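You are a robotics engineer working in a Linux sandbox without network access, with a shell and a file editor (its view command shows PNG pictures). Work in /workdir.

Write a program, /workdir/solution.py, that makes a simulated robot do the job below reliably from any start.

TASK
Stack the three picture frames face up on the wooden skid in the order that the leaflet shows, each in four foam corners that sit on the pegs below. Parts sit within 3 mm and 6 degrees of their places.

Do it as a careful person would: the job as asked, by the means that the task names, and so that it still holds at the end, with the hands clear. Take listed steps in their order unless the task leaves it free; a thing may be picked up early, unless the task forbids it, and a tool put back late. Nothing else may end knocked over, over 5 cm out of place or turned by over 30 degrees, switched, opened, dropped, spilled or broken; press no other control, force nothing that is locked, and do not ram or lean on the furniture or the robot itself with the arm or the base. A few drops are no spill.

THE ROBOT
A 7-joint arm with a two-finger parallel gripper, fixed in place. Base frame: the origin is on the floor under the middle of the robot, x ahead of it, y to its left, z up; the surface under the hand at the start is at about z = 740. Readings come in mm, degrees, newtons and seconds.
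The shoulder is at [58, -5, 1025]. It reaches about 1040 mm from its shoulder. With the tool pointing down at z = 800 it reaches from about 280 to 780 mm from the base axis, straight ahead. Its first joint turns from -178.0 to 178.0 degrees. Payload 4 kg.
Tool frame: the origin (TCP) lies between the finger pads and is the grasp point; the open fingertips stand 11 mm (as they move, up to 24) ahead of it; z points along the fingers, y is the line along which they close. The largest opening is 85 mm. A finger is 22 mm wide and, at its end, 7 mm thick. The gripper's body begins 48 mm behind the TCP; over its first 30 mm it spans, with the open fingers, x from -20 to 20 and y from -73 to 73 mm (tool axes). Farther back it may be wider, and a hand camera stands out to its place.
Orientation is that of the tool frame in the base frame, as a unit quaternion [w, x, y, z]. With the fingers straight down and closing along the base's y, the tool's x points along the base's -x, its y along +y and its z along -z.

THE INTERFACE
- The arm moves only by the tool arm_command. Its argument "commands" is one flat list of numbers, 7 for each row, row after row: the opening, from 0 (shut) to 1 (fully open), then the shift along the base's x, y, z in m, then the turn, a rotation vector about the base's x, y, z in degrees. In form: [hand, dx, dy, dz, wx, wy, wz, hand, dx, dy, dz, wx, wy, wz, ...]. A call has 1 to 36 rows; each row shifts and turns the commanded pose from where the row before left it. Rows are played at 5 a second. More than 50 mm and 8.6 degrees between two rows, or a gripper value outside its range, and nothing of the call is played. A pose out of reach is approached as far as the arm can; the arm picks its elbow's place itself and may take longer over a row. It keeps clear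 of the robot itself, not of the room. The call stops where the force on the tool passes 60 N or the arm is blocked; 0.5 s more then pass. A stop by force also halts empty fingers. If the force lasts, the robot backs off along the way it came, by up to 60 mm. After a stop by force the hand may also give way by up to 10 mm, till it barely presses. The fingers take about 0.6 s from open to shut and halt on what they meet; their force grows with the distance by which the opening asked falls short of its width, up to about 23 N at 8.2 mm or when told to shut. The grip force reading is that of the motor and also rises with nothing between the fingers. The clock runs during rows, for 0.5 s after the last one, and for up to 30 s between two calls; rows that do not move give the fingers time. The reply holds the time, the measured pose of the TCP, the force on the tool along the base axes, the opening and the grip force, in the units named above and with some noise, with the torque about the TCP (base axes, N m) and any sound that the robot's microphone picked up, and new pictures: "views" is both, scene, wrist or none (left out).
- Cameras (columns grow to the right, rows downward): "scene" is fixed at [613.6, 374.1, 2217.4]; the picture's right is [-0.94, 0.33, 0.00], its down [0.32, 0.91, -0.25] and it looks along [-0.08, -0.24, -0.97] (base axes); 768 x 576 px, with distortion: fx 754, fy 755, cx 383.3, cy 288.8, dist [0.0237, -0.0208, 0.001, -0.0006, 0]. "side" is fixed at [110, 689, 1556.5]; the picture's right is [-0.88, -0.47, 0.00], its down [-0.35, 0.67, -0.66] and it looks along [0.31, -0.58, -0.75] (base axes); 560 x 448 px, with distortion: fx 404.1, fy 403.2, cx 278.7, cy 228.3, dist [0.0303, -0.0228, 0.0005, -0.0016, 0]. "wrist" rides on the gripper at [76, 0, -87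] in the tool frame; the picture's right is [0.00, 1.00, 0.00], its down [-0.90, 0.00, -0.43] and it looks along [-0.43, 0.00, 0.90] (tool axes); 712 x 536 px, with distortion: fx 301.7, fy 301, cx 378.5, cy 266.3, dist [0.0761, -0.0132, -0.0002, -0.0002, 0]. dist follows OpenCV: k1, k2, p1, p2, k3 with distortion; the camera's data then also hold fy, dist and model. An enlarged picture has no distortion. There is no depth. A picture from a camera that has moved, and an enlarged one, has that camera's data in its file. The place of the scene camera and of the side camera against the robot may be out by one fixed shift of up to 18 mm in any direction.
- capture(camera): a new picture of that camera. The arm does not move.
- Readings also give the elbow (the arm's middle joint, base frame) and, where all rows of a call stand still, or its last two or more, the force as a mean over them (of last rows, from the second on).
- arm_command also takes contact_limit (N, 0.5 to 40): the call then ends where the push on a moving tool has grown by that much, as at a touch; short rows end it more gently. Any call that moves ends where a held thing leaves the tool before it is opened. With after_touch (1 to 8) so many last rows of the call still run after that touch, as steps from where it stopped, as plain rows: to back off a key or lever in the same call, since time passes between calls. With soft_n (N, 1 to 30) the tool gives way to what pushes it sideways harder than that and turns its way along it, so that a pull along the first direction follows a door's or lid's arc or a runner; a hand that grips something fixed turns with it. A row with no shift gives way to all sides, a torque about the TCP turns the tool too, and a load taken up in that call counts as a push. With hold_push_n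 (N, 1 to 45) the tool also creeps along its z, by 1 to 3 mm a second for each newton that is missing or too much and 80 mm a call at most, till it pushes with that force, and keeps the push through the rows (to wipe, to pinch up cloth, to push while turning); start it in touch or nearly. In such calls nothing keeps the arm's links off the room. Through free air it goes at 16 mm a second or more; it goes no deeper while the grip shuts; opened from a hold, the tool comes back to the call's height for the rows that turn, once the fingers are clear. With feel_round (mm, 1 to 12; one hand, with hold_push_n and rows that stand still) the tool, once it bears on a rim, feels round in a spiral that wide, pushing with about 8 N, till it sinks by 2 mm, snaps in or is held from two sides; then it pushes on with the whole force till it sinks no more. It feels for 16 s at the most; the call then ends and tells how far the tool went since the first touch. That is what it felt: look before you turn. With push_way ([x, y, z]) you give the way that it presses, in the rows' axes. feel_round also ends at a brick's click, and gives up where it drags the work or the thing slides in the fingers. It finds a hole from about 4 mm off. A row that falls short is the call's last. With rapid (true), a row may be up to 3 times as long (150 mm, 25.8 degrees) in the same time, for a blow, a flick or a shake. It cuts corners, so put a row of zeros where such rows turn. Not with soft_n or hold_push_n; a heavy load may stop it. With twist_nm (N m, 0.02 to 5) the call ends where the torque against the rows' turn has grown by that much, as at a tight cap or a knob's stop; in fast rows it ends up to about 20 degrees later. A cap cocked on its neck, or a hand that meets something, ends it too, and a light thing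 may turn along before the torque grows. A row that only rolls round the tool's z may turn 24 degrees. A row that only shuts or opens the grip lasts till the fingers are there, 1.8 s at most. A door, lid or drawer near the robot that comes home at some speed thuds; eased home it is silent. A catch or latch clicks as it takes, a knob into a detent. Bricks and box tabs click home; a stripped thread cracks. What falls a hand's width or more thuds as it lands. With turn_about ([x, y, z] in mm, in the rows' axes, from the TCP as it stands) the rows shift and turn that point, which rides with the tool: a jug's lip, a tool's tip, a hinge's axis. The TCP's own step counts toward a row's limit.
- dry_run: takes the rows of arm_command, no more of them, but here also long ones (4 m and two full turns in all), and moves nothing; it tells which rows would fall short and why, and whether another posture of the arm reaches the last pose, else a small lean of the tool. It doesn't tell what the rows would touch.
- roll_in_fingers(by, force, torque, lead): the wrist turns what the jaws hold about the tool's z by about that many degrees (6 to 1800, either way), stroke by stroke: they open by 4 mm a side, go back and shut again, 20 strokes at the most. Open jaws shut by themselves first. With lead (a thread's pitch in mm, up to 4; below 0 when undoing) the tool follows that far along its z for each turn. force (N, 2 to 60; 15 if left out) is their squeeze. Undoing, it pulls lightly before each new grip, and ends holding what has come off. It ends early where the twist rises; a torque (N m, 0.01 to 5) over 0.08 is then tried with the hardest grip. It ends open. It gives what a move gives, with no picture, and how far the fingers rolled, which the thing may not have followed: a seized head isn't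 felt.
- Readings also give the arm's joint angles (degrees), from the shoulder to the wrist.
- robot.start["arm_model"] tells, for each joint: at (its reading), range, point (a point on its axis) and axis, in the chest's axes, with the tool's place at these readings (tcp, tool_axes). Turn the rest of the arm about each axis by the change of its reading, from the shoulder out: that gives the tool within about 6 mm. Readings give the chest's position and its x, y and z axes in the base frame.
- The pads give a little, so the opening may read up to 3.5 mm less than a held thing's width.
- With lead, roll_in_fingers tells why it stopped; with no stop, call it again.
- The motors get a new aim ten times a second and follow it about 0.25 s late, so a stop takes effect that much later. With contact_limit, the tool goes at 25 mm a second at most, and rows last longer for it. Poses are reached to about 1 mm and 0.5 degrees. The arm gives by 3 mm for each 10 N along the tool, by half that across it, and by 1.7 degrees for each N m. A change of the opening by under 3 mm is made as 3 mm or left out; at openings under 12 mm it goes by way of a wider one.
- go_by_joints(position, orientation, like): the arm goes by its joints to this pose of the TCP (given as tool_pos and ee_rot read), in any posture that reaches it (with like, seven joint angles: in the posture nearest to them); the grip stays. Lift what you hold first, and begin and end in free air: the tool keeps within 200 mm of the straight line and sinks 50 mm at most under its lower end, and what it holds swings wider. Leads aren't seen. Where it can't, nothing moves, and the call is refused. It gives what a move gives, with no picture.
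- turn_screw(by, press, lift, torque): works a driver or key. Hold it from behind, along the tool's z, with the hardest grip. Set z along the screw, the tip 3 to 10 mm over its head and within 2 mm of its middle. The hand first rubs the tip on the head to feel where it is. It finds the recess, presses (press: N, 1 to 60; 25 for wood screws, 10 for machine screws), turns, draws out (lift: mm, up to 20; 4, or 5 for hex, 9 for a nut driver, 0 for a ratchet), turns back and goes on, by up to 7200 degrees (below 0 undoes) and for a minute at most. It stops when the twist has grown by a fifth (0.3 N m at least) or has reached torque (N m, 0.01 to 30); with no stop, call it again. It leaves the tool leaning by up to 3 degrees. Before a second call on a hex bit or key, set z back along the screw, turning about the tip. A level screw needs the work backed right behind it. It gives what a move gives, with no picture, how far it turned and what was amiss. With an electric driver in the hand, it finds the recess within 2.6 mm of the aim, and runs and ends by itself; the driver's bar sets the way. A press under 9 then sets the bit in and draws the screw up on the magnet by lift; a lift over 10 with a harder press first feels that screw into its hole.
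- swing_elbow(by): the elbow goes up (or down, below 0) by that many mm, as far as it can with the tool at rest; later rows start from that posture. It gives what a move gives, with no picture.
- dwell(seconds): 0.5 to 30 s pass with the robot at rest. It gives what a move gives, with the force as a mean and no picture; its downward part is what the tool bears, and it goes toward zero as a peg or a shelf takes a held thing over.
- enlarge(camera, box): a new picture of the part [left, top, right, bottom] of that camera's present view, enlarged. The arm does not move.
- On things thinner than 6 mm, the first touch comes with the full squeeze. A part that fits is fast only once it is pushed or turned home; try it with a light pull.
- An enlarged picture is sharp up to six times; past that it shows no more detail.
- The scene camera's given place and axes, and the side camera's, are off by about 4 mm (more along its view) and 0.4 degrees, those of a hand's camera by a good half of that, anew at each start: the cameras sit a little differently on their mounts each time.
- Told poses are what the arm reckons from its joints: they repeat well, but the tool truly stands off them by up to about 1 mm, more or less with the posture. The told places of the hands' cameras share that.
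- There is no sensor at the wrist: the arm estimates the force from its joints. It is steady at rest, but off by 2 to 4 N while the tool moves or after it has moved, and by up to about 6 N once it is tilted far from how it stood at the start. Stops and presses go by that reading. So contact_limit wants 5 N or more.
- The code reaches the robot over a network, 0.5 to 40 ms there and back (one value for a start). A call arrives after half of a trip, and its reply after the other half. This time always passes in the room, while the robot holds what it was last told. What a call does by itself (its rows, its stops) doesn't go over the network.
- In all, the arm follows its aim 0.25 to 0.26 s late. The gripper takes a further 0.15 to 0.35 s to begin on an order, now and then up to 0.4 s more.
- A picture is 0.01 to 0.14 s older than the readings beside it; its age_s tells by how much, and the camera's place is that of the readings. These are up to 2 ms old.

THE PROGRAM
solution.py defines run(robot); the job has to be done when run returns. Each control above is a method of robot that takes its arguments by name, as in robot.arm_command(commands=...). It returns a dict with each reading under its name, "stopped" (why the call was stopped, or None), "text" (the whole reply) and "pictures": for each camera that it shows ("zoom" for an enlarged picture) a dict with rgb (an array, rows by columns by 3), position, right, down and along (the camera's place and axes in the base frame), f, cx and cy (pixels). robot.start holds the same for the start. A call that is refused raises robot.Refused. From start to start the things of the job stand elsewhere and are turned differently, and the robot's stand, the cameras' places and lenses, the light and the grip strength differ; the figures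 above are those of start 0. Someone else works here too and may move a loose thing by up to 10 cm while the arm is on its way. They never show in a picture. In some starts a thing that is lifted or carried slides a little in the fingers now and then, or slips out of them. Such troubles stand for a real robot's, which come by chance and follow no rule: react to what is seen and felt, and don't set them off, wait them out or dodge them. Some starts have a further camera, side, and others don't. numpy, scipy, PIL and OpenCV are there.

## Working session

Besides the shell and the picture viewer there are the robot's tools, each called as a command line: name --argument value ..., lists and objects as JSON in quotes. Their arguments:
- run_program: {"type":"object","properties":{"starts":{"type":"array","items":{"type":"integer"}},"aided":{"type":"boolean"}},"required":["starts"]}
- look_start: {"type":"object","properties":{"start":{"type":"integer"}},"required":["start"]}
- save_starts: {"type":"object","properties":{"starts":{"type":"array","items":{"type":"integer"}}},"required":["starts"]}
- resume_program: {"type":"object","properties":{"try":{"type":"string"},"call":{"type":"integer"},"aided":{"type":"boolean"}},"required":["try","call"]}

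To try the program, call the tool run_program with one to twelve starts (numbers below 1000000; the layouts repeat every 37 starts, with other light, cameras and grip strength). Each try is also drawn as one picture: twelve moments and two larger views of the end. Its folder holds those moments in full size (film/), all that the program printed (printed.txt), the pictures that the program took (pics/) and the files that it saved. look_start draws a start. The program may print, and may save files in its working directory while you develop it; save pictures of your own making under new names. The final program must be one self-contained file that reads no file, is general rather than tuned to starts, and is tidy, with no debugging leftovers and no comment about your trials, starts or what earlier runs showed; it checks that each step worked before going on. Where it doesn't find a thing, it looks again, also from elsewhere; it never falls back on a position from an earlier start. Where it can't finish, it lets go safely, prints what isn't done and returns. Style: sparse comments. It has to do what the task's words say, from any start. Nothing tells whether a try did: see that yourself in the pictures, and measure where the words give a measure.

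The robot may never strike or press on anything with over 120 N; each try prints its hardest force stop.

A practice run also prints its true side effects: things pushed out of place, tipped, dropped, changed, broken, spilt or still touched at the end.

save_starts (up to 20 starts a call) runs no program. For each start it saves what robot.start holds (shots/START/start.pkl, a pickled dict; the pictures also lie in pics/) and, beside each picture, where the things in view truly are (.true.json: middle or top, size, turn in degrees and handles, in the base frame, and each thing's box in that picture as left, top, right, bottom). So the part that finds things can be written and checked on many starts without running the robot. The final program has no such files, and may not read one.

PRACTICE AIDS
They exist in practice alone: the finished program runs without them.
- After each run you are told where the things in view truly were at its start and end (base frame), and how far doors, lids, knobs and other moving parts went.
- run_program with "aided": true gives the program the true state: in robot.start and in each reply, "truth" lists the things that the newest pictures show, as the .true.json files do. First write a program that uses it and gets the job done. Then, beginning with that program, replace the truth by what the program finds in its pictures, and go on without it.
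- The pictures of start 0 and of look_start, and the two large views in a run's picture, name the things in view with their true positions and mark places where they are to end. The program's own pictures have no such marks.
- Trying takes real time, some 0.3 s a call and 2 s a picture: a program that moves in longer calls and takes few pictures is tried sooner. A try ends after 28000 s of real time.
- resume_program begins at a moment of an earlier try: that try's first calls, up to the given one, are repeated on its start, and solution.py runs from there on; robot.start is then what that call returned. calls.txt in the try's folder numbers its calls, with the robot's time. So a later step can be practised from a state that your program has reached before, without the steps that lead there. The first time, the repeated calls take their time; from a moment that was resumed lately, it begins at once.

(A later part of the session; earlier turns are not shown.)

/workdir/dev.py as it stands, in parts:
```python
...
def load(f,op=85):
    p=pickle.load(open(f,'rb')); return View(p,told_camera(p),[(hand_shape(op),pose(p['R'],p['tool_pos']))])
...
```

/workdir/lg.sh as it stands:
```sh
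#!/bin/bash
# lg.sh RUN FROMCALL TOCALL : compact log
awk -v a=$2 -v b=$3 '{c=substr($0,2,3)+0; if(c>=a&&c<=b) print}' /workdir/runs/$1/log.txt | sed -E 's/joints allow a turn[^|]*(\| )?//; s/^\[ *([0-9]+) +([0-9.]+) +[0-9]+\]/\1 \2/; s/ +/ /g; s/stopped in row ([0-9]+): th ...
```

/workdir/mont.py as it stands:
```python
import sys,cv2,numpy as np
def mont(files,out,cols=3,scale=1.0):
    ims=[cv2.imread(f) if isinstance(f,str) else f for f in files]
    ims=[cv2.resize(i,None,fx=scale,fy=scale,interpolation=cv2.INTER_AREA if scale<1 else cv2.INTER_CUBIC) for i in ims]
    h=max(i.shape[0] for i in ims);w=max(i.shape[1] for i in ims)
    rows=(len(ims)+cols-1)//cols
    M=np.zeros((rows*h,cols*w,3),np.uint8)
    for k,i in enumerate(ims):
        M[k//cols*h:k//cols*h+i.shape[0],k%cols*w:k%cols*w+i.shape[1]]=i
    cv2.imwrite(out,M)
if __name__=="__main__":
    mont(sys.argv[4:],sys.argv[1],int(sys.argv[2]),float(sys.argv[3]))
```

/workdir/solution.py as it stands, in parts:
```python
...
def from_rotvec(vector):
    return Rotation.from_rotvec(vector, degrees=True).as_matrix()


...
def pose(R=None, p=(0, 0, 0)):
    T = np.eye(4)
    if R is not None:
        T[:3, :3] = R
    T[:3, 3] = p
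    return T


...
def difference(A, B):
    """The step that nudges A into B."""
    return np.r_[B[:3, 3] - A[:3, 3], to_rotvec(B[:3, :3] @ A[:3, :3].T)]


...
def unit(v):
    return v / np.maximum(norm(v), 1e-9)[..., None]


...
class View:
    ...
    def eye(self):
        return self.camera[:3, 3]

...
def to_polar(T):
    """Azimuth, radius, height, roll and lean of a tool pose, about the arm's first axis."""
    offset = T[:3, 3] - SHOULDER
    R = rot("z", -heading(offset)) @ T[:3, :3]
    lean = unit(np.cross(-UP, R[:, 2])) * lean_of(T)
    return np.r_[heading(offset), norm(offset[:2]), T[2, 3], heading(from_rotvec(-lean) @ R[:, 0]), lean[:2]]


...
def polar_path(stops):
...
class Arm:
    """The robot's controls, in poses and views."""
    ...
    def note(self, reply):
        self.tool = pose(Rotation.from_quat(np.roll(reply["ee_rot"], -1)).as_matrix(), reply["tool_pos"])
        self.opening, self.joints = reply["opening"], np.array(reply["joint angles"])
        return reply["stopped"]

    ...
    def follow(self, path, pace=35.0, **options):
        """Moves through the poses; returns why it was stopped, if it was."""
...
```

```bash
cd /workdir; ./lg.sh 006_start2 163 170 | cut -c1-190; ./lg.sh 006_start2 220 224 | cut -c1-190;  ./lg.sh 006_start2 250 345 | cut -c1-150 | grep -v "> scan\|missing\|> choose\|> let_go"
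```

```text
163 259.2 . a 2 [ 507.3 -286.2 844.8] F [0.8, 1.0, 0.3] op 64.9 [-24 41 14 86 -12 54 -22] 
164 262.9 . a 16 [ 507.5 -285.9 774.2] F [0.1, 1.3, 0.0] op 64.9 [-25 48 13 88 -14 46 -20] 
165 264.6 . a 4 [ 507.1 -286.1 774.8] F [0.7, 0.6, -1.5] op 46.9 [-25 48 13 88 -14 46 -20] 
166 266.0 . a 5 [ 507.5 -285.9 834.2] F [-1.0, -0.8, -0.3] op 3.5 [-25 43 14 86 -12 54 -21] stopped in row 5: the held thing left the tool; the commanded pose is now the measured one
166 266.0 ! TROUBLE in take the corner slipped out
167 268.1 . a 4 [ 507.5 -286.2 834.3] F [-0.8, -1.1, -0.2] op 84.7 [-25 43 14 86 -12 54 -21] 
167 268.1 > survey
168 272.8 . a 21 [ 477.1 -248.6 1052.2] F [0.4, -1.8, -1.7] op 84.7 [-50 28 -21 72 0 83 97] 
169 274.5 . go_by 0 [ 477.5 -248.3 1052.3] F [0.9, 0.0, -0.5] op 84.7 [-38 26 -1 72 -9 84 104] 
169 274.5 > scan
170 274.5 fit find_corners v 56 sup 0.66 share 0.56 [ 508.6 -295.8 744.8] yaw -63.3 tilt 0.7 d [ 1.1 0.6 1.8 -0.7 -0. -3.3]
170 274.5 missing {}
170 274.5 missing {}
170 274.5 > choose corner [[71.8 51.8 31. ] yaw 180.0 tilt 0.0]
170 274.5 < choose [<corner [ 508.6 -295.8 744.8] yaw -63.3 tilt 0.7>, <plan w48.0 o64.0 c0.0 lean 1 roll 61 slot [71.8 51.8 31. ]>]
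220 352.9 . a 5 [505.7 250.6 834.2] F [-0.1, -2.1, 0.3] op 22.0 [28 40 -2 90 1 50 54] 
220 352.9 > put [ 0. 0. 45.] yaw 0.0 tilt 0.0
221 355.3 . a 16 [529.2 45.6 882.5] F [0.6, 1.0, 0.0] op 0.0 [ 3 32 -3 96 2 52 83] stopped in row 9: the held thing left the tool; the commanded pose is now the measured one
221 355.3 ! TROUBLE in put the red slipped out
222 357.4 . a 4 [529.3 45.5 882.4] F [0.3, 0.0, -0.1] op 85.1 [ 3 32 -3 96 2 52 83] 
222 357.4 > survey
223 359.5 . a 8 [ 543.4 -58.1 1054. ] F [0.3, 0.2, -1.4] op 85.1 [-17 26 -6 72 -7 84 102] 
223 359.5 > scan
224 359.5 fit wide_search v 73 sup 0.66 share 0.88 [599.2 68.6 745.6] yaw 90.5 tilt 1.9 d [-2.1 -2.1 -0.4 1.5 1.1 0.5]
224 359.5 fit find_corners v 73 sup 0.32 share 0.50 [561.1 -36. 742.9] yaw -88.1 tilt 1.4 d [-0.2 1.4 -0.1 -1.4 0. 1.9]
224 359.5 missing {}
224 359.5 missing {}
224 359.5 > choose red [[ 0. 0. 45.] yaw 0.0 tilt 0.0, [ 0. 0. 45.] yaw 180.0 tilt 0.0]
224 359.5 < choose [<red [599.2 68.6 745.6] yaw 90.5 tilt 1.9>, <plan w22.0 o42.0 c2.2 lean 2 roll 80 slot [ 0. 0. 45.]>]
250 410.6 . go_by 0 [571.6 135.1 840.3] F [-1.5, -1.1, 0.3] op 64.0 [14 42 0 86 -2 53 78] 
251 410.6 < choose [<corner [ 327.7 -408.1 742.8] yaw -140.9 tilt 2.3>, <plan w48.0 o64.0 c0.0 lean 2 roll 94 slot [-71.8 -51.8 62. ]>]
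252 416.9 . a 25 [ 336.8 -395.6 840.6] F [0.6, -1.2, -0.3] op 64.0 [-46 36 14 99 -11 44 103] 
254 416.9 best locate v 84 sup 0.77 share 0.60 [ 326.1 -407. 745.9] yaw -141.6 tilt 0.4
254 416.9 > take <corner [ 326.1 -407. 745.9] yaw -141.6 tilt 0.4> <plan w48.0 o64.0 c0.0 lean 0 roll 94 slot [-71.8 -51.8 62. ]>
255 418.8 . a 2 [ 337.5 -397.9 844.5] F [-0.5, 0.0, -1.7] op 64.0 [-46 37 14 96 -10 49 103] 
256 422.6 . a 16 [ 337.9 -397.1 773.5] F [-0.2, -0.5, -0.8] op 64.0 [-47 44 12 99 -13 39 105] 
257 424.8 . a 4 [ 337.9 -397.1 773.8] F [0.0, 0.1, -0.5] op 46.0 [-47 44 12 99 -13 39 104] 
258 426.3 . a 5 [ 338.1 -397.5 834.4] F [0.1, -1.3, -1.1] op 46.0 [-46 38 14 96 -11 47 102] 
258 426.3 > put [-71.8 -51.8 62. ] yaw 0.0 tilt 0.0
259 431.5 . a 23 [504.7 -75.3 911.4] F [-0.1, -0.7, -0.8] op 46.0 [ 24 34 52 99 -30 62 -49] 
260 434.4 . go_by 0 [504.6 -75.5 911.4] F [-1.2, -1.8, -1.6] op 46.0 [ -9 27 2 97 -1 56 -76] 
262 434.4 fit measure_held v 86 sup 0.75 share 0.51 [503.8 -62. 883.5] yaw 93.5 tilt 0.5 d [ 0.2 -0.5 0.4 0.3 -0.1 0.1]
262 434.4 fit measure_stack v 85 sup 0.63 share 0.23 [450.1 -38.6 768.1] yaw 93.1 tilt 0.1 d [-0.6 -1.5 0.2 -0.1 -0. 0.1]
262 434.4 fit find_seat v 86 sup 0.74 share 0.22 [ 505.6 -107.5 798.9] yaw 93.4 tilt 0.1 d [-0.1 0. -0.2 -0. 0. 0.3]
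262 434.4 > press_home [ 505.6 -107.5 829.9] yaw 93.4 tilt 0.1
263 436.6 . a 7 [ 506.5 -120.5 869.5] F [-0.5, 0.0, -1.4] op 46.0 [-13 32 3 98 -1 50 -70] 
264 436.6 fit measure_held v 87 sup 0.76 share 0.50 [ 506.1 -106.9 841.2] yaw 93.5 tilt 0.2 d [ 0.3 0.4 -0.2 0. -0. 0.1]
265 438.3 . a 6 [ 507. -120.7 857. ] F [-0.6, 0.1, 2.1] op 46.0 [-13 33 3 99 -1 48 -70] 
265 438.3 < press_home True
266 440.1 . a 4 [ 506.9 -120.6 856.9] F [-0.6, 0.3, 0.2] op 64.5 [-13 33 3 99 -1 48 -70] 
267 441.6 . a 5 [ 506.5 -120.2 910.8] F [-1.0, 0.6, 0.6] op 64.5 [-13 28 3 95 -1 56 -70] 
267 441.6 < let_go <corner [ 506.6 -107. 828.7] yaw 93.5 tilt 0.1>
268 442.7 . a 3 [504.7 -74.9 912. ] F [0.0, -1.2, -1.0] op 64.5 [ -8 27 3 97 -2 56 -76] 
269 442.7 fit put v 88 sup 0.76 share 0.46 [ 506.4 -107.2 827.6] yaw 93.5 tilt 1.2 d [ 0.8 0.2 -2.4 1.1 -0.6 0. ]
269 442.7 ! TROUBLE in put the corner does not sit in its place
269 442.7 < choose [<corner [ 733.9 -337.6 742.5] yaw -177.5 tilt 0.8>, <plan w48.0 o64.0 c0.0 lean 11 roll 29 slot [-71.8 -51.8 62. ]>]
270 447.3 . a 19 [ 732.6 -338.1 839.3] F [0.4, 2.2, -0.9] op 64.5 [-33 70 -18 28 12 75 28] 
272 447.3 best locate v 90 sup 0.82 share 0.51 [ 732.1 -341.5 740.3] yaw -177.2 tilt 0.1
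272 447.3 > take <corner [ 732.1 -341.5 740.3] yaw -177.2 tilt 0.1> <plan w48.0 o64.0 c0.0 lean 10 roll 29 slot [-71.8 -51.8 62. ]>
273 449.2 . a 2 [ 731.9 -341.2 837.6] F [0.3, 1.5, -1.2] op 64.5 [-33 70 -18 26 12 76 28] 
274 452.9 . a 16 [ 744.3 -341.1 769.2] F [-0.4, -1.1, 0.3] op 64.5 [-31 77 -17 23 12 72 29] 
275 454.8 . a 4 [ 744.2 -341. 769.3] F [-0.3, -1.2, 0.6] op 46.9 [-31 77 -17 23 12 72 29] 
276 456.4 . a 5 [ 744. -340.8 829. ] F [-1.6, 0.0, -0.9] op 46.9 [-31 75 -17 17 11 80 29] 
276 456.4 > put [-71.8 -51.8 62. ] yaw 0.0 tilt 0.0
277 461.5 . a 22 [504.1 -75.2 912.6] F [-1.5, 0.2, 0.0] op 46.9 [ 2 26 7 100 9 53 -88] 
279 461.5 fit measure_held v 92 sup 0.77 share 0.53 [503.5 -63.5 883.2] yaw 93.6 tilt 0.2 d [ 0.1 -0.4 -1.2 0.5 -0.1 0.3]
279 461.5 fit measure_stack v 91 sup 0.65 share 0.19 [450.6 -38.4 768.8] yaw 92.8 tilt 0.0 d [ 0.5 0.3 0.7 0.1 -0. -0.2]
279 461.5 fit find_seat v 92 sup 0.86 share 0.14 [ 505.9 -107.7 799.8] yaw 93.3 tilt 0.2 d [ 0. -0.2 -0. 0.1 0. 0.4]
279 461.5 > press_home [ 505.9 -107.8 830.8] yaw 93.3 tilt 0.2
280 463.6 . a 7 [ 508. -120.5 886.2] F [-5.6, -0.3, 28.5] op 46.9 [ -4 30 6 100 9 49 -84] 
281 464.5 . a 2 [ 507.4 -120.7 871.9] F [-3.0, -1.0, 26.9] op 47.3 [ -4 31 7 102 10 46 -85] 
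282 465.4 . a 2 [ 507.4 -120.4 872. ] F [-1.3, -3.1, 26.1] op 47.3 [ -4 31 7 102 10 46 -84] 
283 465.4 fit measure_held v 93 sup 0.17 share 0.48 [ 506.9 -107.9 839.2] yaw 92.7 tilt 0.9 d [-0.2 1.1 -3.3 1.2 0.6 -0.6]
283 465.4 < press_home False
284 467.3 . a 4 [ 504.5 -116.9 898.4] F [0.5, 2.1, -0.5] op 46.9 [ -4 28 6 100 9 51 -83] 
285 468.4 . a 3 [503.7 -74.3 899.4] F [0.0, -1.0, -0.2] op 46.9 [ 4 27 7 101 11 51 -91] 
287 468.4 fit measure_held v 95 sup 0.66 share 0.43 [502.9 -62.4 884.9] yaw 92.7 tilt 0.3 d [-0.3 0.1 0.4 -0.2 0.1 -0. ]
287 468.4 fit measure_stack v 94 sup 0.55 share 0.13 [448.7 -37.5 768.7] yaw 93.5 tilt 0.1 d [-1.9 0.9 -0.1 -0. -0.2 0.6]
287 468.4 fit find_seat v 95 sup 0.00 share 0.00 [ 504.7 -106. 799.9] yaw 93.5 tilt 0.1 d [0. 0. 0. 0. 0. 0.]
287 468.4 > press_home [ 504.6 -106. 830.9] yaw 93.5 tilt 0.1
288 470.5 . a 7 [ 506.9 -118.9 872.8] F [-7.8, 0.9, 30.7] op 47.3 [ -1 30 8 103 11 45 -86] 
289 471.9 . a 2 [ 508. -117. 854.6] F [-1.2, 1.4, 22.6] op 49.3 [ -2 32 8 104 10 42 -86] 
290 473.8 . a 2 [ 505.1 -119.2 850.7] F [1.9, -0.9, 8.2] op 53.9 [ -1 32 9 104 11 41 -86] 
291 473.8 fit measure_held v 96 sup 0.28 share 0.46 [ 504.7 -104.6 833.6] yaw 93.9 tilt 5.6 d [ 0.4 2.7 -2.6 5.5 -1. 0.5]
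291 473.8 ! TROUBLE in press_home the corner cannot be made out in the hand
291 473.8 ! TROUBLE in put the corner cannot be made out in the hand
291 473.8 > set_down
292 476.0 . a 6 [ 540.7 -227.5 816.5] F [-1.9, 0.0, -0.3] op 0.0 [-15 42 7 92 10 42 -77] stopped in row 5: the held thing left the tool; the commanded
292 476.0 ! TROUBLE in set_down the corner slipped out
293 478.1 . a 4 [ 540.6 -227.5 816.6] F [-1.8, 0.2, -0.2] op 85.1 [-15 42 7 92 10 42 -77] 
293 478.1 > survey
294 484.1 . a 27 [ 478.4 -249.1 1053.5] F [0.9, 1.1, 0.3] op 85.1 [-63 33 -48 71 14 84 85] 
295 486.9 . go_by 0 [ 478. -249.4 1053.4] F [0.7, -0.6, -1.9] op 85.1 [-38 26 -1 72 -9 84 104] 
296 486.9 fit find_corners v 97 sup 0.52 share 0.58 [ 579.3 -154.7 744.7] yaw 146.2 tilt 2.3 d [-0. -0.2 1.7 1. -2.1 -3.7]
296 486.9 fit find_corners v 97 sup 0.68 share 0.45 [ 513. -200. 741.7] yaw 3.8 tilt 2.9 d [ 1.6 -1.5 -1.3 -2.4 -1.6 3.7]
296 486.9 < choose [<corner [ 513. -200. 741.7] yaw 3.8 tilt 2.9>, <plan w48.0 o64.0 c0.0 lean 3 roll -61 slot [-71.8 -51.8 62. ]>]
297 491.0 . a 4 [ 478. -249.4 1053.4] F [0.6, -0.8, -1.8] op 64.5 [-38 26 -1 72 -9 84 104] 
298 496.5 . a 25 [ 511.1 -209.3 839.9] F [-2.0, -0.4, -0.7] op 64.5 [ -2 40 35 96 -27 50 -38] 
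299 498.8 . go_by 0 [ 511. -209.3 840. ] F [-2.6, 0.1, -0.1] op 64.5 [-23 37 2 96 1 45 -63] 
301 498.8 best locate v 99 sup 0.66 share 0.60 [ 513.2 -199. 742.4] yaw 3.4 tilt 1.6
301 498.8 > take <corner [ 513.2 -199. 742.4] yaw 3.4 tilt 1.6> <plan w48.0 o64.0 c0.0 lean 2 roll -61 slot [-71.8 -51.8 62. ]>
302 500.9 . a 2 [ 511.5 -212.5 841. ] F [-0.6, 0.0, -1.2] op 64.5 [-25 37 0 94 -1 46 -61] 
303 504.6 . a 16 [ 513. -211.7 770.4] F [0.5, -0.4, 0.7] op 64.5 [-25 44 1 97 -1 37 -60] 
304 506.3 . a 4 [ 513. -212.5 770.3] F [-0.4, -0.9, 0.5] op 46.4 [-25 44 0 97 -1 37 -60] 
305 507.8 . a 5 [ 512.2 -211.9 830.7] F [-0.2, -0.7, -0.9] op 46.4 [-25 38 1 95 -2 45 -60] 
305 507.8 > put [-71.8 -51.8 62. ] yaw 0.0 tilt 0.0
306 513.1 . a 23 [ 474.7 -107.6 912.4] F [0.1, 0.2, 0.2] op 46.4 [-31 26 -23 101 13 54 6] 
307 514.8 . go_by 0 [ 474.6 -107. 912.5] F [-0.5, -0.2, 0.4] op 46.4 [-15 24 0 102 0 53 17] 
309 514.8 fit measure_held v 101 sup 0.67 share 0.50 [ 459. -108.7 885.2] yaw 92.5 tilt 0.6 d [-1.8 -0.8 1.1 0.2 -0.2 -0.5]
309 514.8 fit measure_stack v 100 sup 0.36 share 0.25 [451. -39. 769.4] yaw 94.0 tilt 0.3 d [ 2.3 -1.5 0.7 0.1 -0.1 0.5]
309 514.8 fit find_seat v 101 sup 0.07 share 0.08 [ 506.7 -107.2 800.6] yaw 94.0 tilt 0.3 d [-0.8 -0.1 0. 0. -0. 0.1]
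309 514.8 > press_home [ 507.4 -107.1 831.5] yaw 94.0 tilt 0.3
310 517.0 . a 7 [ 523.2 -105.7 870.7] F [0.3, 0.9, 0.0] op 46.0 [-13 33 0 95 0 52 17] 
311 517.0 fit measure_held v 102 sup 0.63 share 0.50 [ 507.6 -107.9 841. ] yaw 95.0 tilt 2.1 d [ 0.3 -0.1 -2.5 0.7 -1.9 0.8]
311 517.0 < press_home False
312 518.3 . a 4 [ 523.2 -106.1 913.4] F [0.7, 0.1, 1.4] op 46.0 [-13 30 0 92 0 58 17] 
313 519.5 . a 3 [ 479.1 -108.1 914.7] F [0.2, -0.6, 0.1] op 46.0 [-14 26 0 99 1 57 17] 
315 519.5 fit measure_held v 104 sup 0.64 share 0.50 [ 463.7 -110. 886.3] yaw 93.7 tilt 0.9 d [ 1. 0.3 0.8 0.1 -0.4 -0.3]
315 519.5 fit measure_stack v 103 sup 0.33 share 0.25 [451. -39.3 769.9] yaw 93.8 tilt 0.4 d [-0.1 -0.3 0.5 0. -0.1 -0.2]
315 519.5 ! TROUBLE in put the skid is not where it was
315 519.5 > set_down
316 523.6 . a 16 [ 563.9 -229.2 831.1] F [-0.3, 1.0, -0.2] op 46.0 [-25 46 -3 79 6 56 49] 
318 523.6 fit measure_held v 106 sup 0.57 share 0.50 [ 550.3 -238.3 802.7] yaw 119.6 tilt 0.9 d [-0.3 -0.2 -0.2 -0.7 0.3 -0.1]
319 527.6 . a 15 [ 564.4 -230.4 772.8] F [-0.3, 0.8, 0.2] op 46.0 [-25 51 -3 81 6 49 49] TOUCH r15
320 529.3 . a 4 [ 564.4 -230.4 772.8] F [0.0, 1.0, -0.7] op 64.5 [-25 51 -3 81 6 49 49] 
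321 530.9 . a 5 [ 566.4 -227.9 826.6] F [0.6, 0.7, -2.1] op 64.5 [-25 46 -3 79 6 56 49] 
321 530.9 < let_go <corner [ 550.9 -239.6 744.4] yaw 120.2 tilt 0.9>
321 530.9 < choose [<corner [ 550.9 -239.6 744.4] yaw 120.2 tilt 0.9>, <plan w48.0 o64.0 c0.0 lean 1 roll 55 slot [-71.8 -51.8 62. ]>]
322 532.0 . a 2 [ 563.2 -231.5 842.5] F [-1.8, 1.8, 0.2] op 64.5 [-27 44 -5 80 5 56 51] 
324 532.0 best locate v 108 sup 0.66 share 0.60 [ 550.6 -238.9 742. ] yaw 120.3 tilt 0.8
324 532.0 > take <corner [ 550.6 -238.9 742. ] yaw 120.3 tilt 0.8> <plan w48.0 o64.0 c0.0 lean 1 roll 55 slot [-71.8 -51.8 62. ]>
325 534.1 . a 2 [ 563. -233.7 840.6] F [-0.2, -1.2, -1.0] op 64.5 [-28 45 -5 79 4 57 52] 
326 537.8 . a 16 [ 562.1 -232. 769.8] F [-0.3, -1.3, 1.5] op 64.5 [-28 51 -5 82 4 47 52] 
327 539.5 . a 4 [ 562.4 -232. 770.1] F [-0.1, 0.2, 1.0] op 46.0 [-28 51 -5 82 4 47 52] 
328 541.0 . a 5 [ 562.1 -231.9 830.2] F [-0.3, -0.3, -0.9] op 46.0 [-29 45 -6 80 4 55 52] 
328 541.0 > put [-71.8 -51.8 62. ] yaw 0.0 tilt 0.0
329 544.9 . a 16 [ 477. -109.3 913. ] F [0.5, 0.8, -0.4] op 46.0 [-17 25 -2 101 1 54 18] 
331 544.9 fit measure_held v 110 sup 0.67 share 0.50 [ 462.6 -110.9 886.4] yaw 94.6 tilt 0.9 d [-0.4 -0.7 1.7 0.7 0.1 0.5]
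331 544.9 fit measure_stack v 109 sup 0.36 share 0.25 [451.2 -39. 769.5] yaw 93.8 tilt 0.5 d [ 0.1 -0. 0.1 0. -0.2 -0.1]
331 544.9 fit find_seat v 110 sup 0.10 share 0.08 [ 507. -107.3 800.9] yaw 93.9 tilt 0.5 d [-0.4 -0. 0. 0. -0. 0. ]
331 544.9 > press_home [ 507.2 -107.3 831.8] yaw 93.8 tilt 0.5
332 547.0 . a 7 [ 521.3 -105.2 871.2] F [0.8, 0.5, -0.7] op 46.0 [-14 32 -2 97 2 50 14] 
333 547.0 fit measure_held v 111 sup 0.66 share 0.50 [ 507.2 -107.1 844.4] yaw 93.4 tilt 0.3 d [ 0. -0.2 0. -0.1 0.3 -0.1]
334 548.8 . a 6 [ 521.1 -105.5 856.6] F [1.5, 0.7, -0.8] op 46.0 [-14 34 -2 98 2 48 14] 
334 548.8 < press_home True
335 550.5 . a 4 [ 521.1 -105.5 856.6] F [1.1, 0.8, -1.0] op 64.5 [-14 34 -2 98 2 48 14] 
336 552.0 . a 5 [ 520.9 -105.3 910.7] F [0.8, 0.3, -0.5] op 64.0 [-14 29 -2 94 2 56 15] 
336 552.0 < let_go <corner [ 507. -107.4 829.8] yaw 93.4 tilt 0.2>
337 553.1 . a 3 [ 476.5 -108.8 913.9] F [-0.5, -0.7, -0.7] op 64.0 [-17 24 -2 102 1 54 18] 
338 553.1 fit put v 112 sup 0.36 share 0.47 [ 508.2 -108.1 830. ] yaw 94.2 tilt 1.5 d [ 1. -0.8 -1.8 -1.5 0.8 0.3]
338 553.1 ! TROUBLE in put the corner does not sit in its place
338 553.1 < choose [<corner [ 507. -107.4 829.8] yaw 93.4 tilt 0.2>, <plan w48.0 o64.0 c0.0 lean 0 roll 16 slot [-71.8 -51.8 62. ]>]
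339 554.5 . a 3 [ 520.2 -106.5 928.1] F [-2.1, 0.2, -1.0] op 64.0 [-14 28 -2 92 1 59 16] 
341 554.5 best locate v 114 sup 0.76 share 0.37 [ 508.3 -106.9 825.6] yaw 93.6 tilt 4.5
341 554.5 > take <corner [ 508.3 -106.9 825.6] yaw 93.6 tilt 4.5> <plan w48.0 o64.0 c0.0 lean 4 roll 17 slot [-71.8 -51.8 62. ]>
342 557.0 . a 2 [ 520.9 -112.2 922.6] F [-0.7, 0.1, 0.0] op 64.5 [-18 29 -3 92 -2 59 20] 
343 560.5 . a 15 [ 524.6 -107.8 852.7] F [0.2, -0.5, -0.2] op 64.0 [-18 34 -3 98 -2 47 20] 
344 562.5 . a 4 [ 524.7 -107.8 852.9] F [-0.1, -0.5, -0.2] op 47.3 [-18 34 -3 98 -2 47 20] 
345 564.0 . a 5 [ 524. -107.6 913.2] F [1.1, -0.9, -0.7] op 47.3 [-18 29 -3 93 -2 56 20] 
345 564.0 > put [-71.8 -51.8 62. ] yaw 0.0 tilt 0.0
```

```bash
cd /workdir; grep -l swing runs/*/solution.py *.py; grep -h -i "swing" runs/*/calls.txt | head; cat exp_ik.py | head -40; python3 - <<'E'
import pickle,numpy as np
s=pickle.load(open('/workdir/shots/0/start.pkl','rb')); print(s['arm_model'])
E
```

```text
runs/005_start0/solution.py
runs/006_start1/solution.py
runs/006_start2/solution.py
runs/006_start3/solution.py
solution.py
def ik(p,R):
    d=np.array(p)-309.5*R[:,2]-[60,0,1025]; r=np.hypot(*d[:2]); a,b=420.8,314.5
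    j4=np.arccos(np.clip((d@d-a*a-b*b)/(2*a*b),-1,1)); j2=np.arctan2(r,d[2])-np.arctan2(b*np.sin(j4),a+b*np.cos(j4)); j1=np.arctan2(d[1],d[0])
    M=(E('z',np.degrees(j1))@E('y',np.degrees(j2+j4))).T@R@E('z',180)
    return np.degrees([j1,j2,0,j4,-np.arctan2(M[1,2],M[0,2]),np.arccos(M[2,2]),-np.arctan2(M[2,1],-M[2,0])])
def gj(x,p,R):
    q=Rot.from_matrix(R).as_quat(scalar_first=True); j=ik(p,R)
    try:
        x.r=x.robot.go_by_joints(position=[float(v) for v in p],orientation=[float(v) for v in q],like=[float(v) for v in j]); x.show(f'gj{np.round(p)}{j.round()}')
    except x.robot.Refused as e: print('REFUSED',p,j,e)
{'at': [-20.56, 22.13, 21.21, 90.77, -8.37, 68.73, -136.58], 'range': [[-175.0, 175.0], [-126.0, 126.0], [-175.0, 175.0], [2.0, 145.0], [-175.0, 175.0], [-117.0, 117.0], [-175.0, 175.0]], 'point': [[60.0, 0.0, -128.4], [58.1, -5.0, 0.0], [130.1, -38.8, 194.9], [208.4, -61.8, 388.9], [353.5, -190.4, 312.2], [425.4, -258.1, 273.7], [425.3, -258.0, 106.3]], 'axis': [[0.0, 0.0, 1.0], [0.3511, 0.9363, 0.0], [-0.3528, 0.1323, -0.9263], [0.6411, 0.7553, -0.1363], [-0.6768, 0.6401, 0.3636], [0.6869, 0.7267, -0.0007], [0.0012, -0.0001, 1.0]], 'slides': [False, False, False, False, False, False, False], 'tcp': [425.1, -258.0, -35.8], 'tool_axes': [[-1.0, -0.0005, 0.0012], [-0.0005, 1.0, 0.0001], [-0.0012, 0.0001, -1.0]]}
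```

```bash
cd /workdir; cat > t8.py <<'E'
from dev import *
import re
m=pickle.load(open('/workdir/shots/0/start.pkl','rb'))['arm_model']
def fk(j):
    T=np.eye(4)
    for a,at,p,ax in zip(j,m['at'],m['point'],m['axis']):
        R=from_rotvec(unit(np.array(ax))*(a-at)); T=T@pose(R,np.array(p)-R@p)
    return T@pose(np.array(m['tool_axes']).T,m['tcp'])
for run in ('006_start1','006_start2'):
    prev=None
    for l in open(f'runs/{run}/log.txt'):
        if '  . ' not in l: continue
        j=np.array([float(x) for x in re.findall(r'op \S+ \[([^\]]*)\]',l)[0].split()])
        if 'go_by' in l and prev is not None:
            d=difference(fk(prev),fk((prev+j)/2)); print(l[:5],prev[2],d.round(1))
        prev=j
E
python3 t8.py | head -30
cp solution.py bak/solution_01.py
cat src/[a-f]*.py > solution.py; cat >> solution.py <<'E'
def run(robot):
    np.set_printoptions(suppress=True,precision=1,linewidth=200)
    arm=Arm(robot)
    def show(t,r=None): print(t,arm.tool[:3,3],arm.joints.round(),r and (r['clock'],r['elbow'],r['text'][-120:].replace('\n',' ')))
    def swing(by):
        r=robot.swing_elbow(by=by); arm.note(r); show(f'swing {by}',r)
    show('start'); swing(200)
    for az,r,z,roll in ((-30,450,950,90),(10,450,950,-90),(10,450,950,90),(-30,700,900,0),(-30,300,950,-100)):
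        arm.follow(polar_path([to_polar(arm.tool),np.array([az,r,z,roll,0,0.])])); r=robot.dwell(seconds=.5); show('moved',r); swing(200)
E
```

```text
[  2  0.0 [ 33.   10.8  -9.1   1.    5.2 -13.2]
[  7  23.0 [-0.7 -2.  -4.2  0.   0.8 -0.5]
[ 14  -26.0 [-1.7 -2.2 -6.3 -1.1  0.4  0.3]
[ 24  37.0 [ 0.7 -0.3 -5.3 -0.9  0.6  0.3]
[ 30  21.0 [-4.3 -3.8 -1.8 -0.4  0.8  0.4]
[ 38  -51.0 [-19.6  -5.1 -16.7  -2.8   3.3   1.6]
[ 49  25.0 [-1.5 -8.5 -4.8 -1.3  0.6 -0.5]
[ 57  -28.0 [-8.2 -2.1 -7.1 -1.4  1.2  0.7]
[  2  -50.0 [ 34.3 -15.3 -17.4   3.1   6.9 -34.3]
[  9  23.0 [ 1.9  0.7 -3.8  0.4  0.5 -0. ]
[ 14  -24.0 [-4.5  4.  -3.6 -0.3  0.8  1.1]
[ 29  25.0 [-5.4 -0.1 -1.5  0.2  0.7 -0.5]
[ 37  -61.0 [-29.9  19.9 -28.3   2.2   7.6   2.9]
[ 57  23.0 [-3.8  0.3 -2.1 -0.2  1.   0.4]
[ 77  25.0 [-7.2 -3.  -3.3 -0.6  1.2  0.3]
[132  -24.0 [-1.8 -1.  -3.3 -0.1  0.9 -0.2]
[169  -21.0 [ 0.3  0.9  0.8 -0.   0.2 -0. ]
[191  22.0 [-0.1 -1.3 -0.6  0.1  0.  -0.4]
[199  -36.0 [-3.5  6.4 -5.7  0.6  1.4  0.3]
[237  22.0 [-4.7 -4.  -1.6 -0.1  0.5 -0. ]
[250  -22.0 [-8.2  0.4 -6.3 -0.4  1.5  0.4]
[260  52.0 [-12.3  -3.9 -13.8   0.9   3.5  -0.8]
[295  -48.0 [ -5.3   2.4 -13.9   0.7   2.8   0.6]
[299  35.0 [-12.9   0.2 -11.6   0.7   2.2  -1.2]
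[307  -23.0 [-3.9  1.4 -4.   0.4  0.8 -0.6]
```

run_program --starts '[0]'

```text
start 0: the program ran to its end; ended at 38 s after 16 calls; force stops 0; side effects: none; picture: runs/007_start0/film.png
truly, at the start (base frame, mm): wooden skid middle [469.0, 17.0, 757.0], turned -92.0 degrees; foam stacking corner middle [330.0, 92.0, 759.0], turned 53.0 degrees; foam stacking corner middle [492.0, -493.0, 759.0], turned 101.0 degrees; foam stacking corner middle [616.0, 37.0, 759.0], turned -174.0 degrees; foam stacking corner middle [358.0, -261.0, 765.0], turned -9.0 degrees; black picture frame middle [382.0, 247.0, 754.0], turned 3.0 degrees; foam stacking corner middle [324.0, -59.0, 759.0], turned 119.0 degrees; foam stacking corner middle [429.0, -245.0, 765.0], turned -90.0 degrees; foam stacking corner middle [508.0, -247.0, 765.0], turned -93.0 degrees; foam stacking corner middle [476.0, -165.0, 765.0], turned 11.0 degrees; red picture frame middle [567.0, 391.0, 754.0], turned -161.0 degrees; foam stacking corner middle [367.0, -157.0, 765.0], turned -41.0 degrees; foam stacking corner middle [596.0, -292.0, 765.0], turned -13.0 degrees; foam stacking corner middle [317.0, -380.0, 763.0], turned -101.0 degrees; foam stacking corner middle [684.0, -423.0, 759.0], turned -31.0 degrees; gold picture frame middle [380.0, 434.0, 754.0], turned 86.0 degrees
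truly, at the end (base frame, mm): wooden skid middle [469.0, 17.0, 757.0], turned -92.0 degrees; foam stacking corner middle [330.0, 92.0, 759.0], turned 53.0 degrees; foam stacking corner middle [492.0, -493.0, 759.0], turned 101.0 degrees; foam stacking corner middle [616.0, 37.0, 759.0], turned -174.0 degrees; foam stacking corner middle [358.0, -261.0, 765.0], turned -9.0 degrees; black picture frame middle [382.0, 247.0, 754.0], turned 3.0 degrees; foam stacking corner middle [324.0, -59.0, 759.0], turned 119.0 degrees; foam stacking corner middle [429.0, -245.0, 765.0], turned -90.0 degrees; foam stacking corner middle [508.0, -247.0, 765.0], turned -93.0 degrees; foam stacking corner middle [476.0, -165.0, 765.0], turned 11.0 degrees; red picture frame middle [567.0, 391.0, 754.0], turned -161.0 degrees; foam stacking corner middle [367.0, -157.0, 765.0], turned -41.0 degrees; foam stacking corner middle [596.0, -292.0, 765.0], turned -13.0 degrees; foam stacking corner middle [317.0, -380.0, 763.0], turned -101.0 degrees; foam stacking corner middle [684.0, -423.0, 759.0], turned -31.0 degrees; gold picture frame middle [380.0, 434.0, 754.0], turned 86.0 degrees
[ -21.   22.   21.   91.   -8.   69. -137.] None
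swing 200 [ 425.1 -258.2  988.9] [ -21.   22.   21.   91.   -8.   69. -137.] (1.3, [208.1, -62.0, 1414.2], ' the arm can: row 1 chest position: [-0.1, -0.1, 1025.0] chest axes: [[1.0, 0.0, 0.0], [0.0, 1.0, 0.0], [0.0, 0.0, 1.0]]')
moved [ 449.5 -224.9  950.7] [-52.  28. -33.  93.  17.  64.  75.] (10.1, [175.0, -157.9, 1396.9], '.0, -157.9, 1396.9] chest position: [-0.1, -0.1, 1025.0] chest axes: [[1.0, 0.0, 0.0], [0.0, 1.0, 0.0], [0.0, 0.0, 1.0]]')
swing 200 [ 449.6 -224.8  950.9] [-46.  26. -23.  93.  11.  63.  80.] (11.2, [184.1, -135.1, 1404.3], ' the arm can: row 1 chest position: [-0.1, -0.1, 1025.0] chest axes: [[1.0, 0.0, 0.0], [0.0, 1.0, 0.0], [0.0, 0.0, 1.0]]')
moved [503.2  78.3 951. ] [ 14.  24.   6.  94.  -3.  62. -88.] (17.5, [227.8, 36.9, 1409.1], '27.8, 36.9, 1409.1] chest position: [-0.1, -0.1, 1025.0] chest axes: [[1.0, 0.0, 0.0], [0.0, 1.0, 0.0], [0.0, 0.0, 1.0]]')
swing 200 [503.3  78.1 950.9] [ 14.  24.   6.  94.  -3.  62. -88.] (18.3, [227.8, 36.9, 1409.1], ' the arm can: row 1 chest position: [-0.1, -0.1, 1025.0] chest axes: [[1.0, 0.0, 0.0], [0.0, 1.0, 0.0], [0.0, 0.0, 1.0]]')
moved [503.1  78.1 950.4] [-15.  29. -37.  93.  19.  64.  73.] (25.2, [253.0, -57.9, 1393.9], '3.0, -57.9, 1393.9] chest position: [-0.1, -0.1, 1025.0] chest axes: [[1.0, 0.0, 0.0], [0.0, 1.0, 0.0], [0.0, 0.0, 1.0]]')
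swing 200 [503.1  78.2 950.4] [-11.  28. -30.  93.  15.  63.  77.] (26.3, [248.1, -41.0, 1399.0], ' the arm can: row 1 chest position: [-0.1, -0.1, 1025.0] chest axes: [[1.0, 0.0, 0.0], [0.0, 1.0, 0.0], [0.0, 0.0, 1.0]]')
moved [ 666.7 -350.5  899.5] [-30.  67.   4.  20.  -4.  94.   1.] (32.0, [394.1, -197.1, 1189.9], '.1, -197.1, 1189.9] chest position: [-0.1, -0.1, 1025.0] chest axes: [[1.0, 0.0, 0.0], [0.0, 1.0, 0.0], [0.0, 0.0, 1.0]]')
swing 200 [ 666.5 -350.4  898.8] [-30.  67.   4.  20.  -4.  94.   1.] (32.8, [394.1, -195.9, 1189.9], ' the arm can: row 1 chest position: [-0.1, -0.1, 1025.0] chest axes: [[1.0, 0.0, 0.0], [0.0, 1.0, 0.0], [0.0, 0.0, 1.0]]')
moved [ 319.8 -149.1  950. ] [ -6.   6.  26. 120.  -3.  54. -96.] (37.6, [106.0, -11.1, 1443.1], '6.0, -11.1, 1443.1] chest position: [-0.1, -0.1, 1025.0] chest axes: [[1.0, 0.0, 0.0], [0.0, 1.0, 0.0], [0.0, 0.0, 1.0]]')
swing 200 [ 320.1 -149.3  949.9] [ -6.   6.  26. 120.  -3.  54. -96.] (38.4, [106.0, -11.1, 1443.1], ' the arm can: row 1 chest position: [-0.1, -0.1, 1025.0] chest axes: [[1.0, 0.0, 0.0], [0.0, 1.0, 0.0], [0.0, 0.0, 1.0]]')
```

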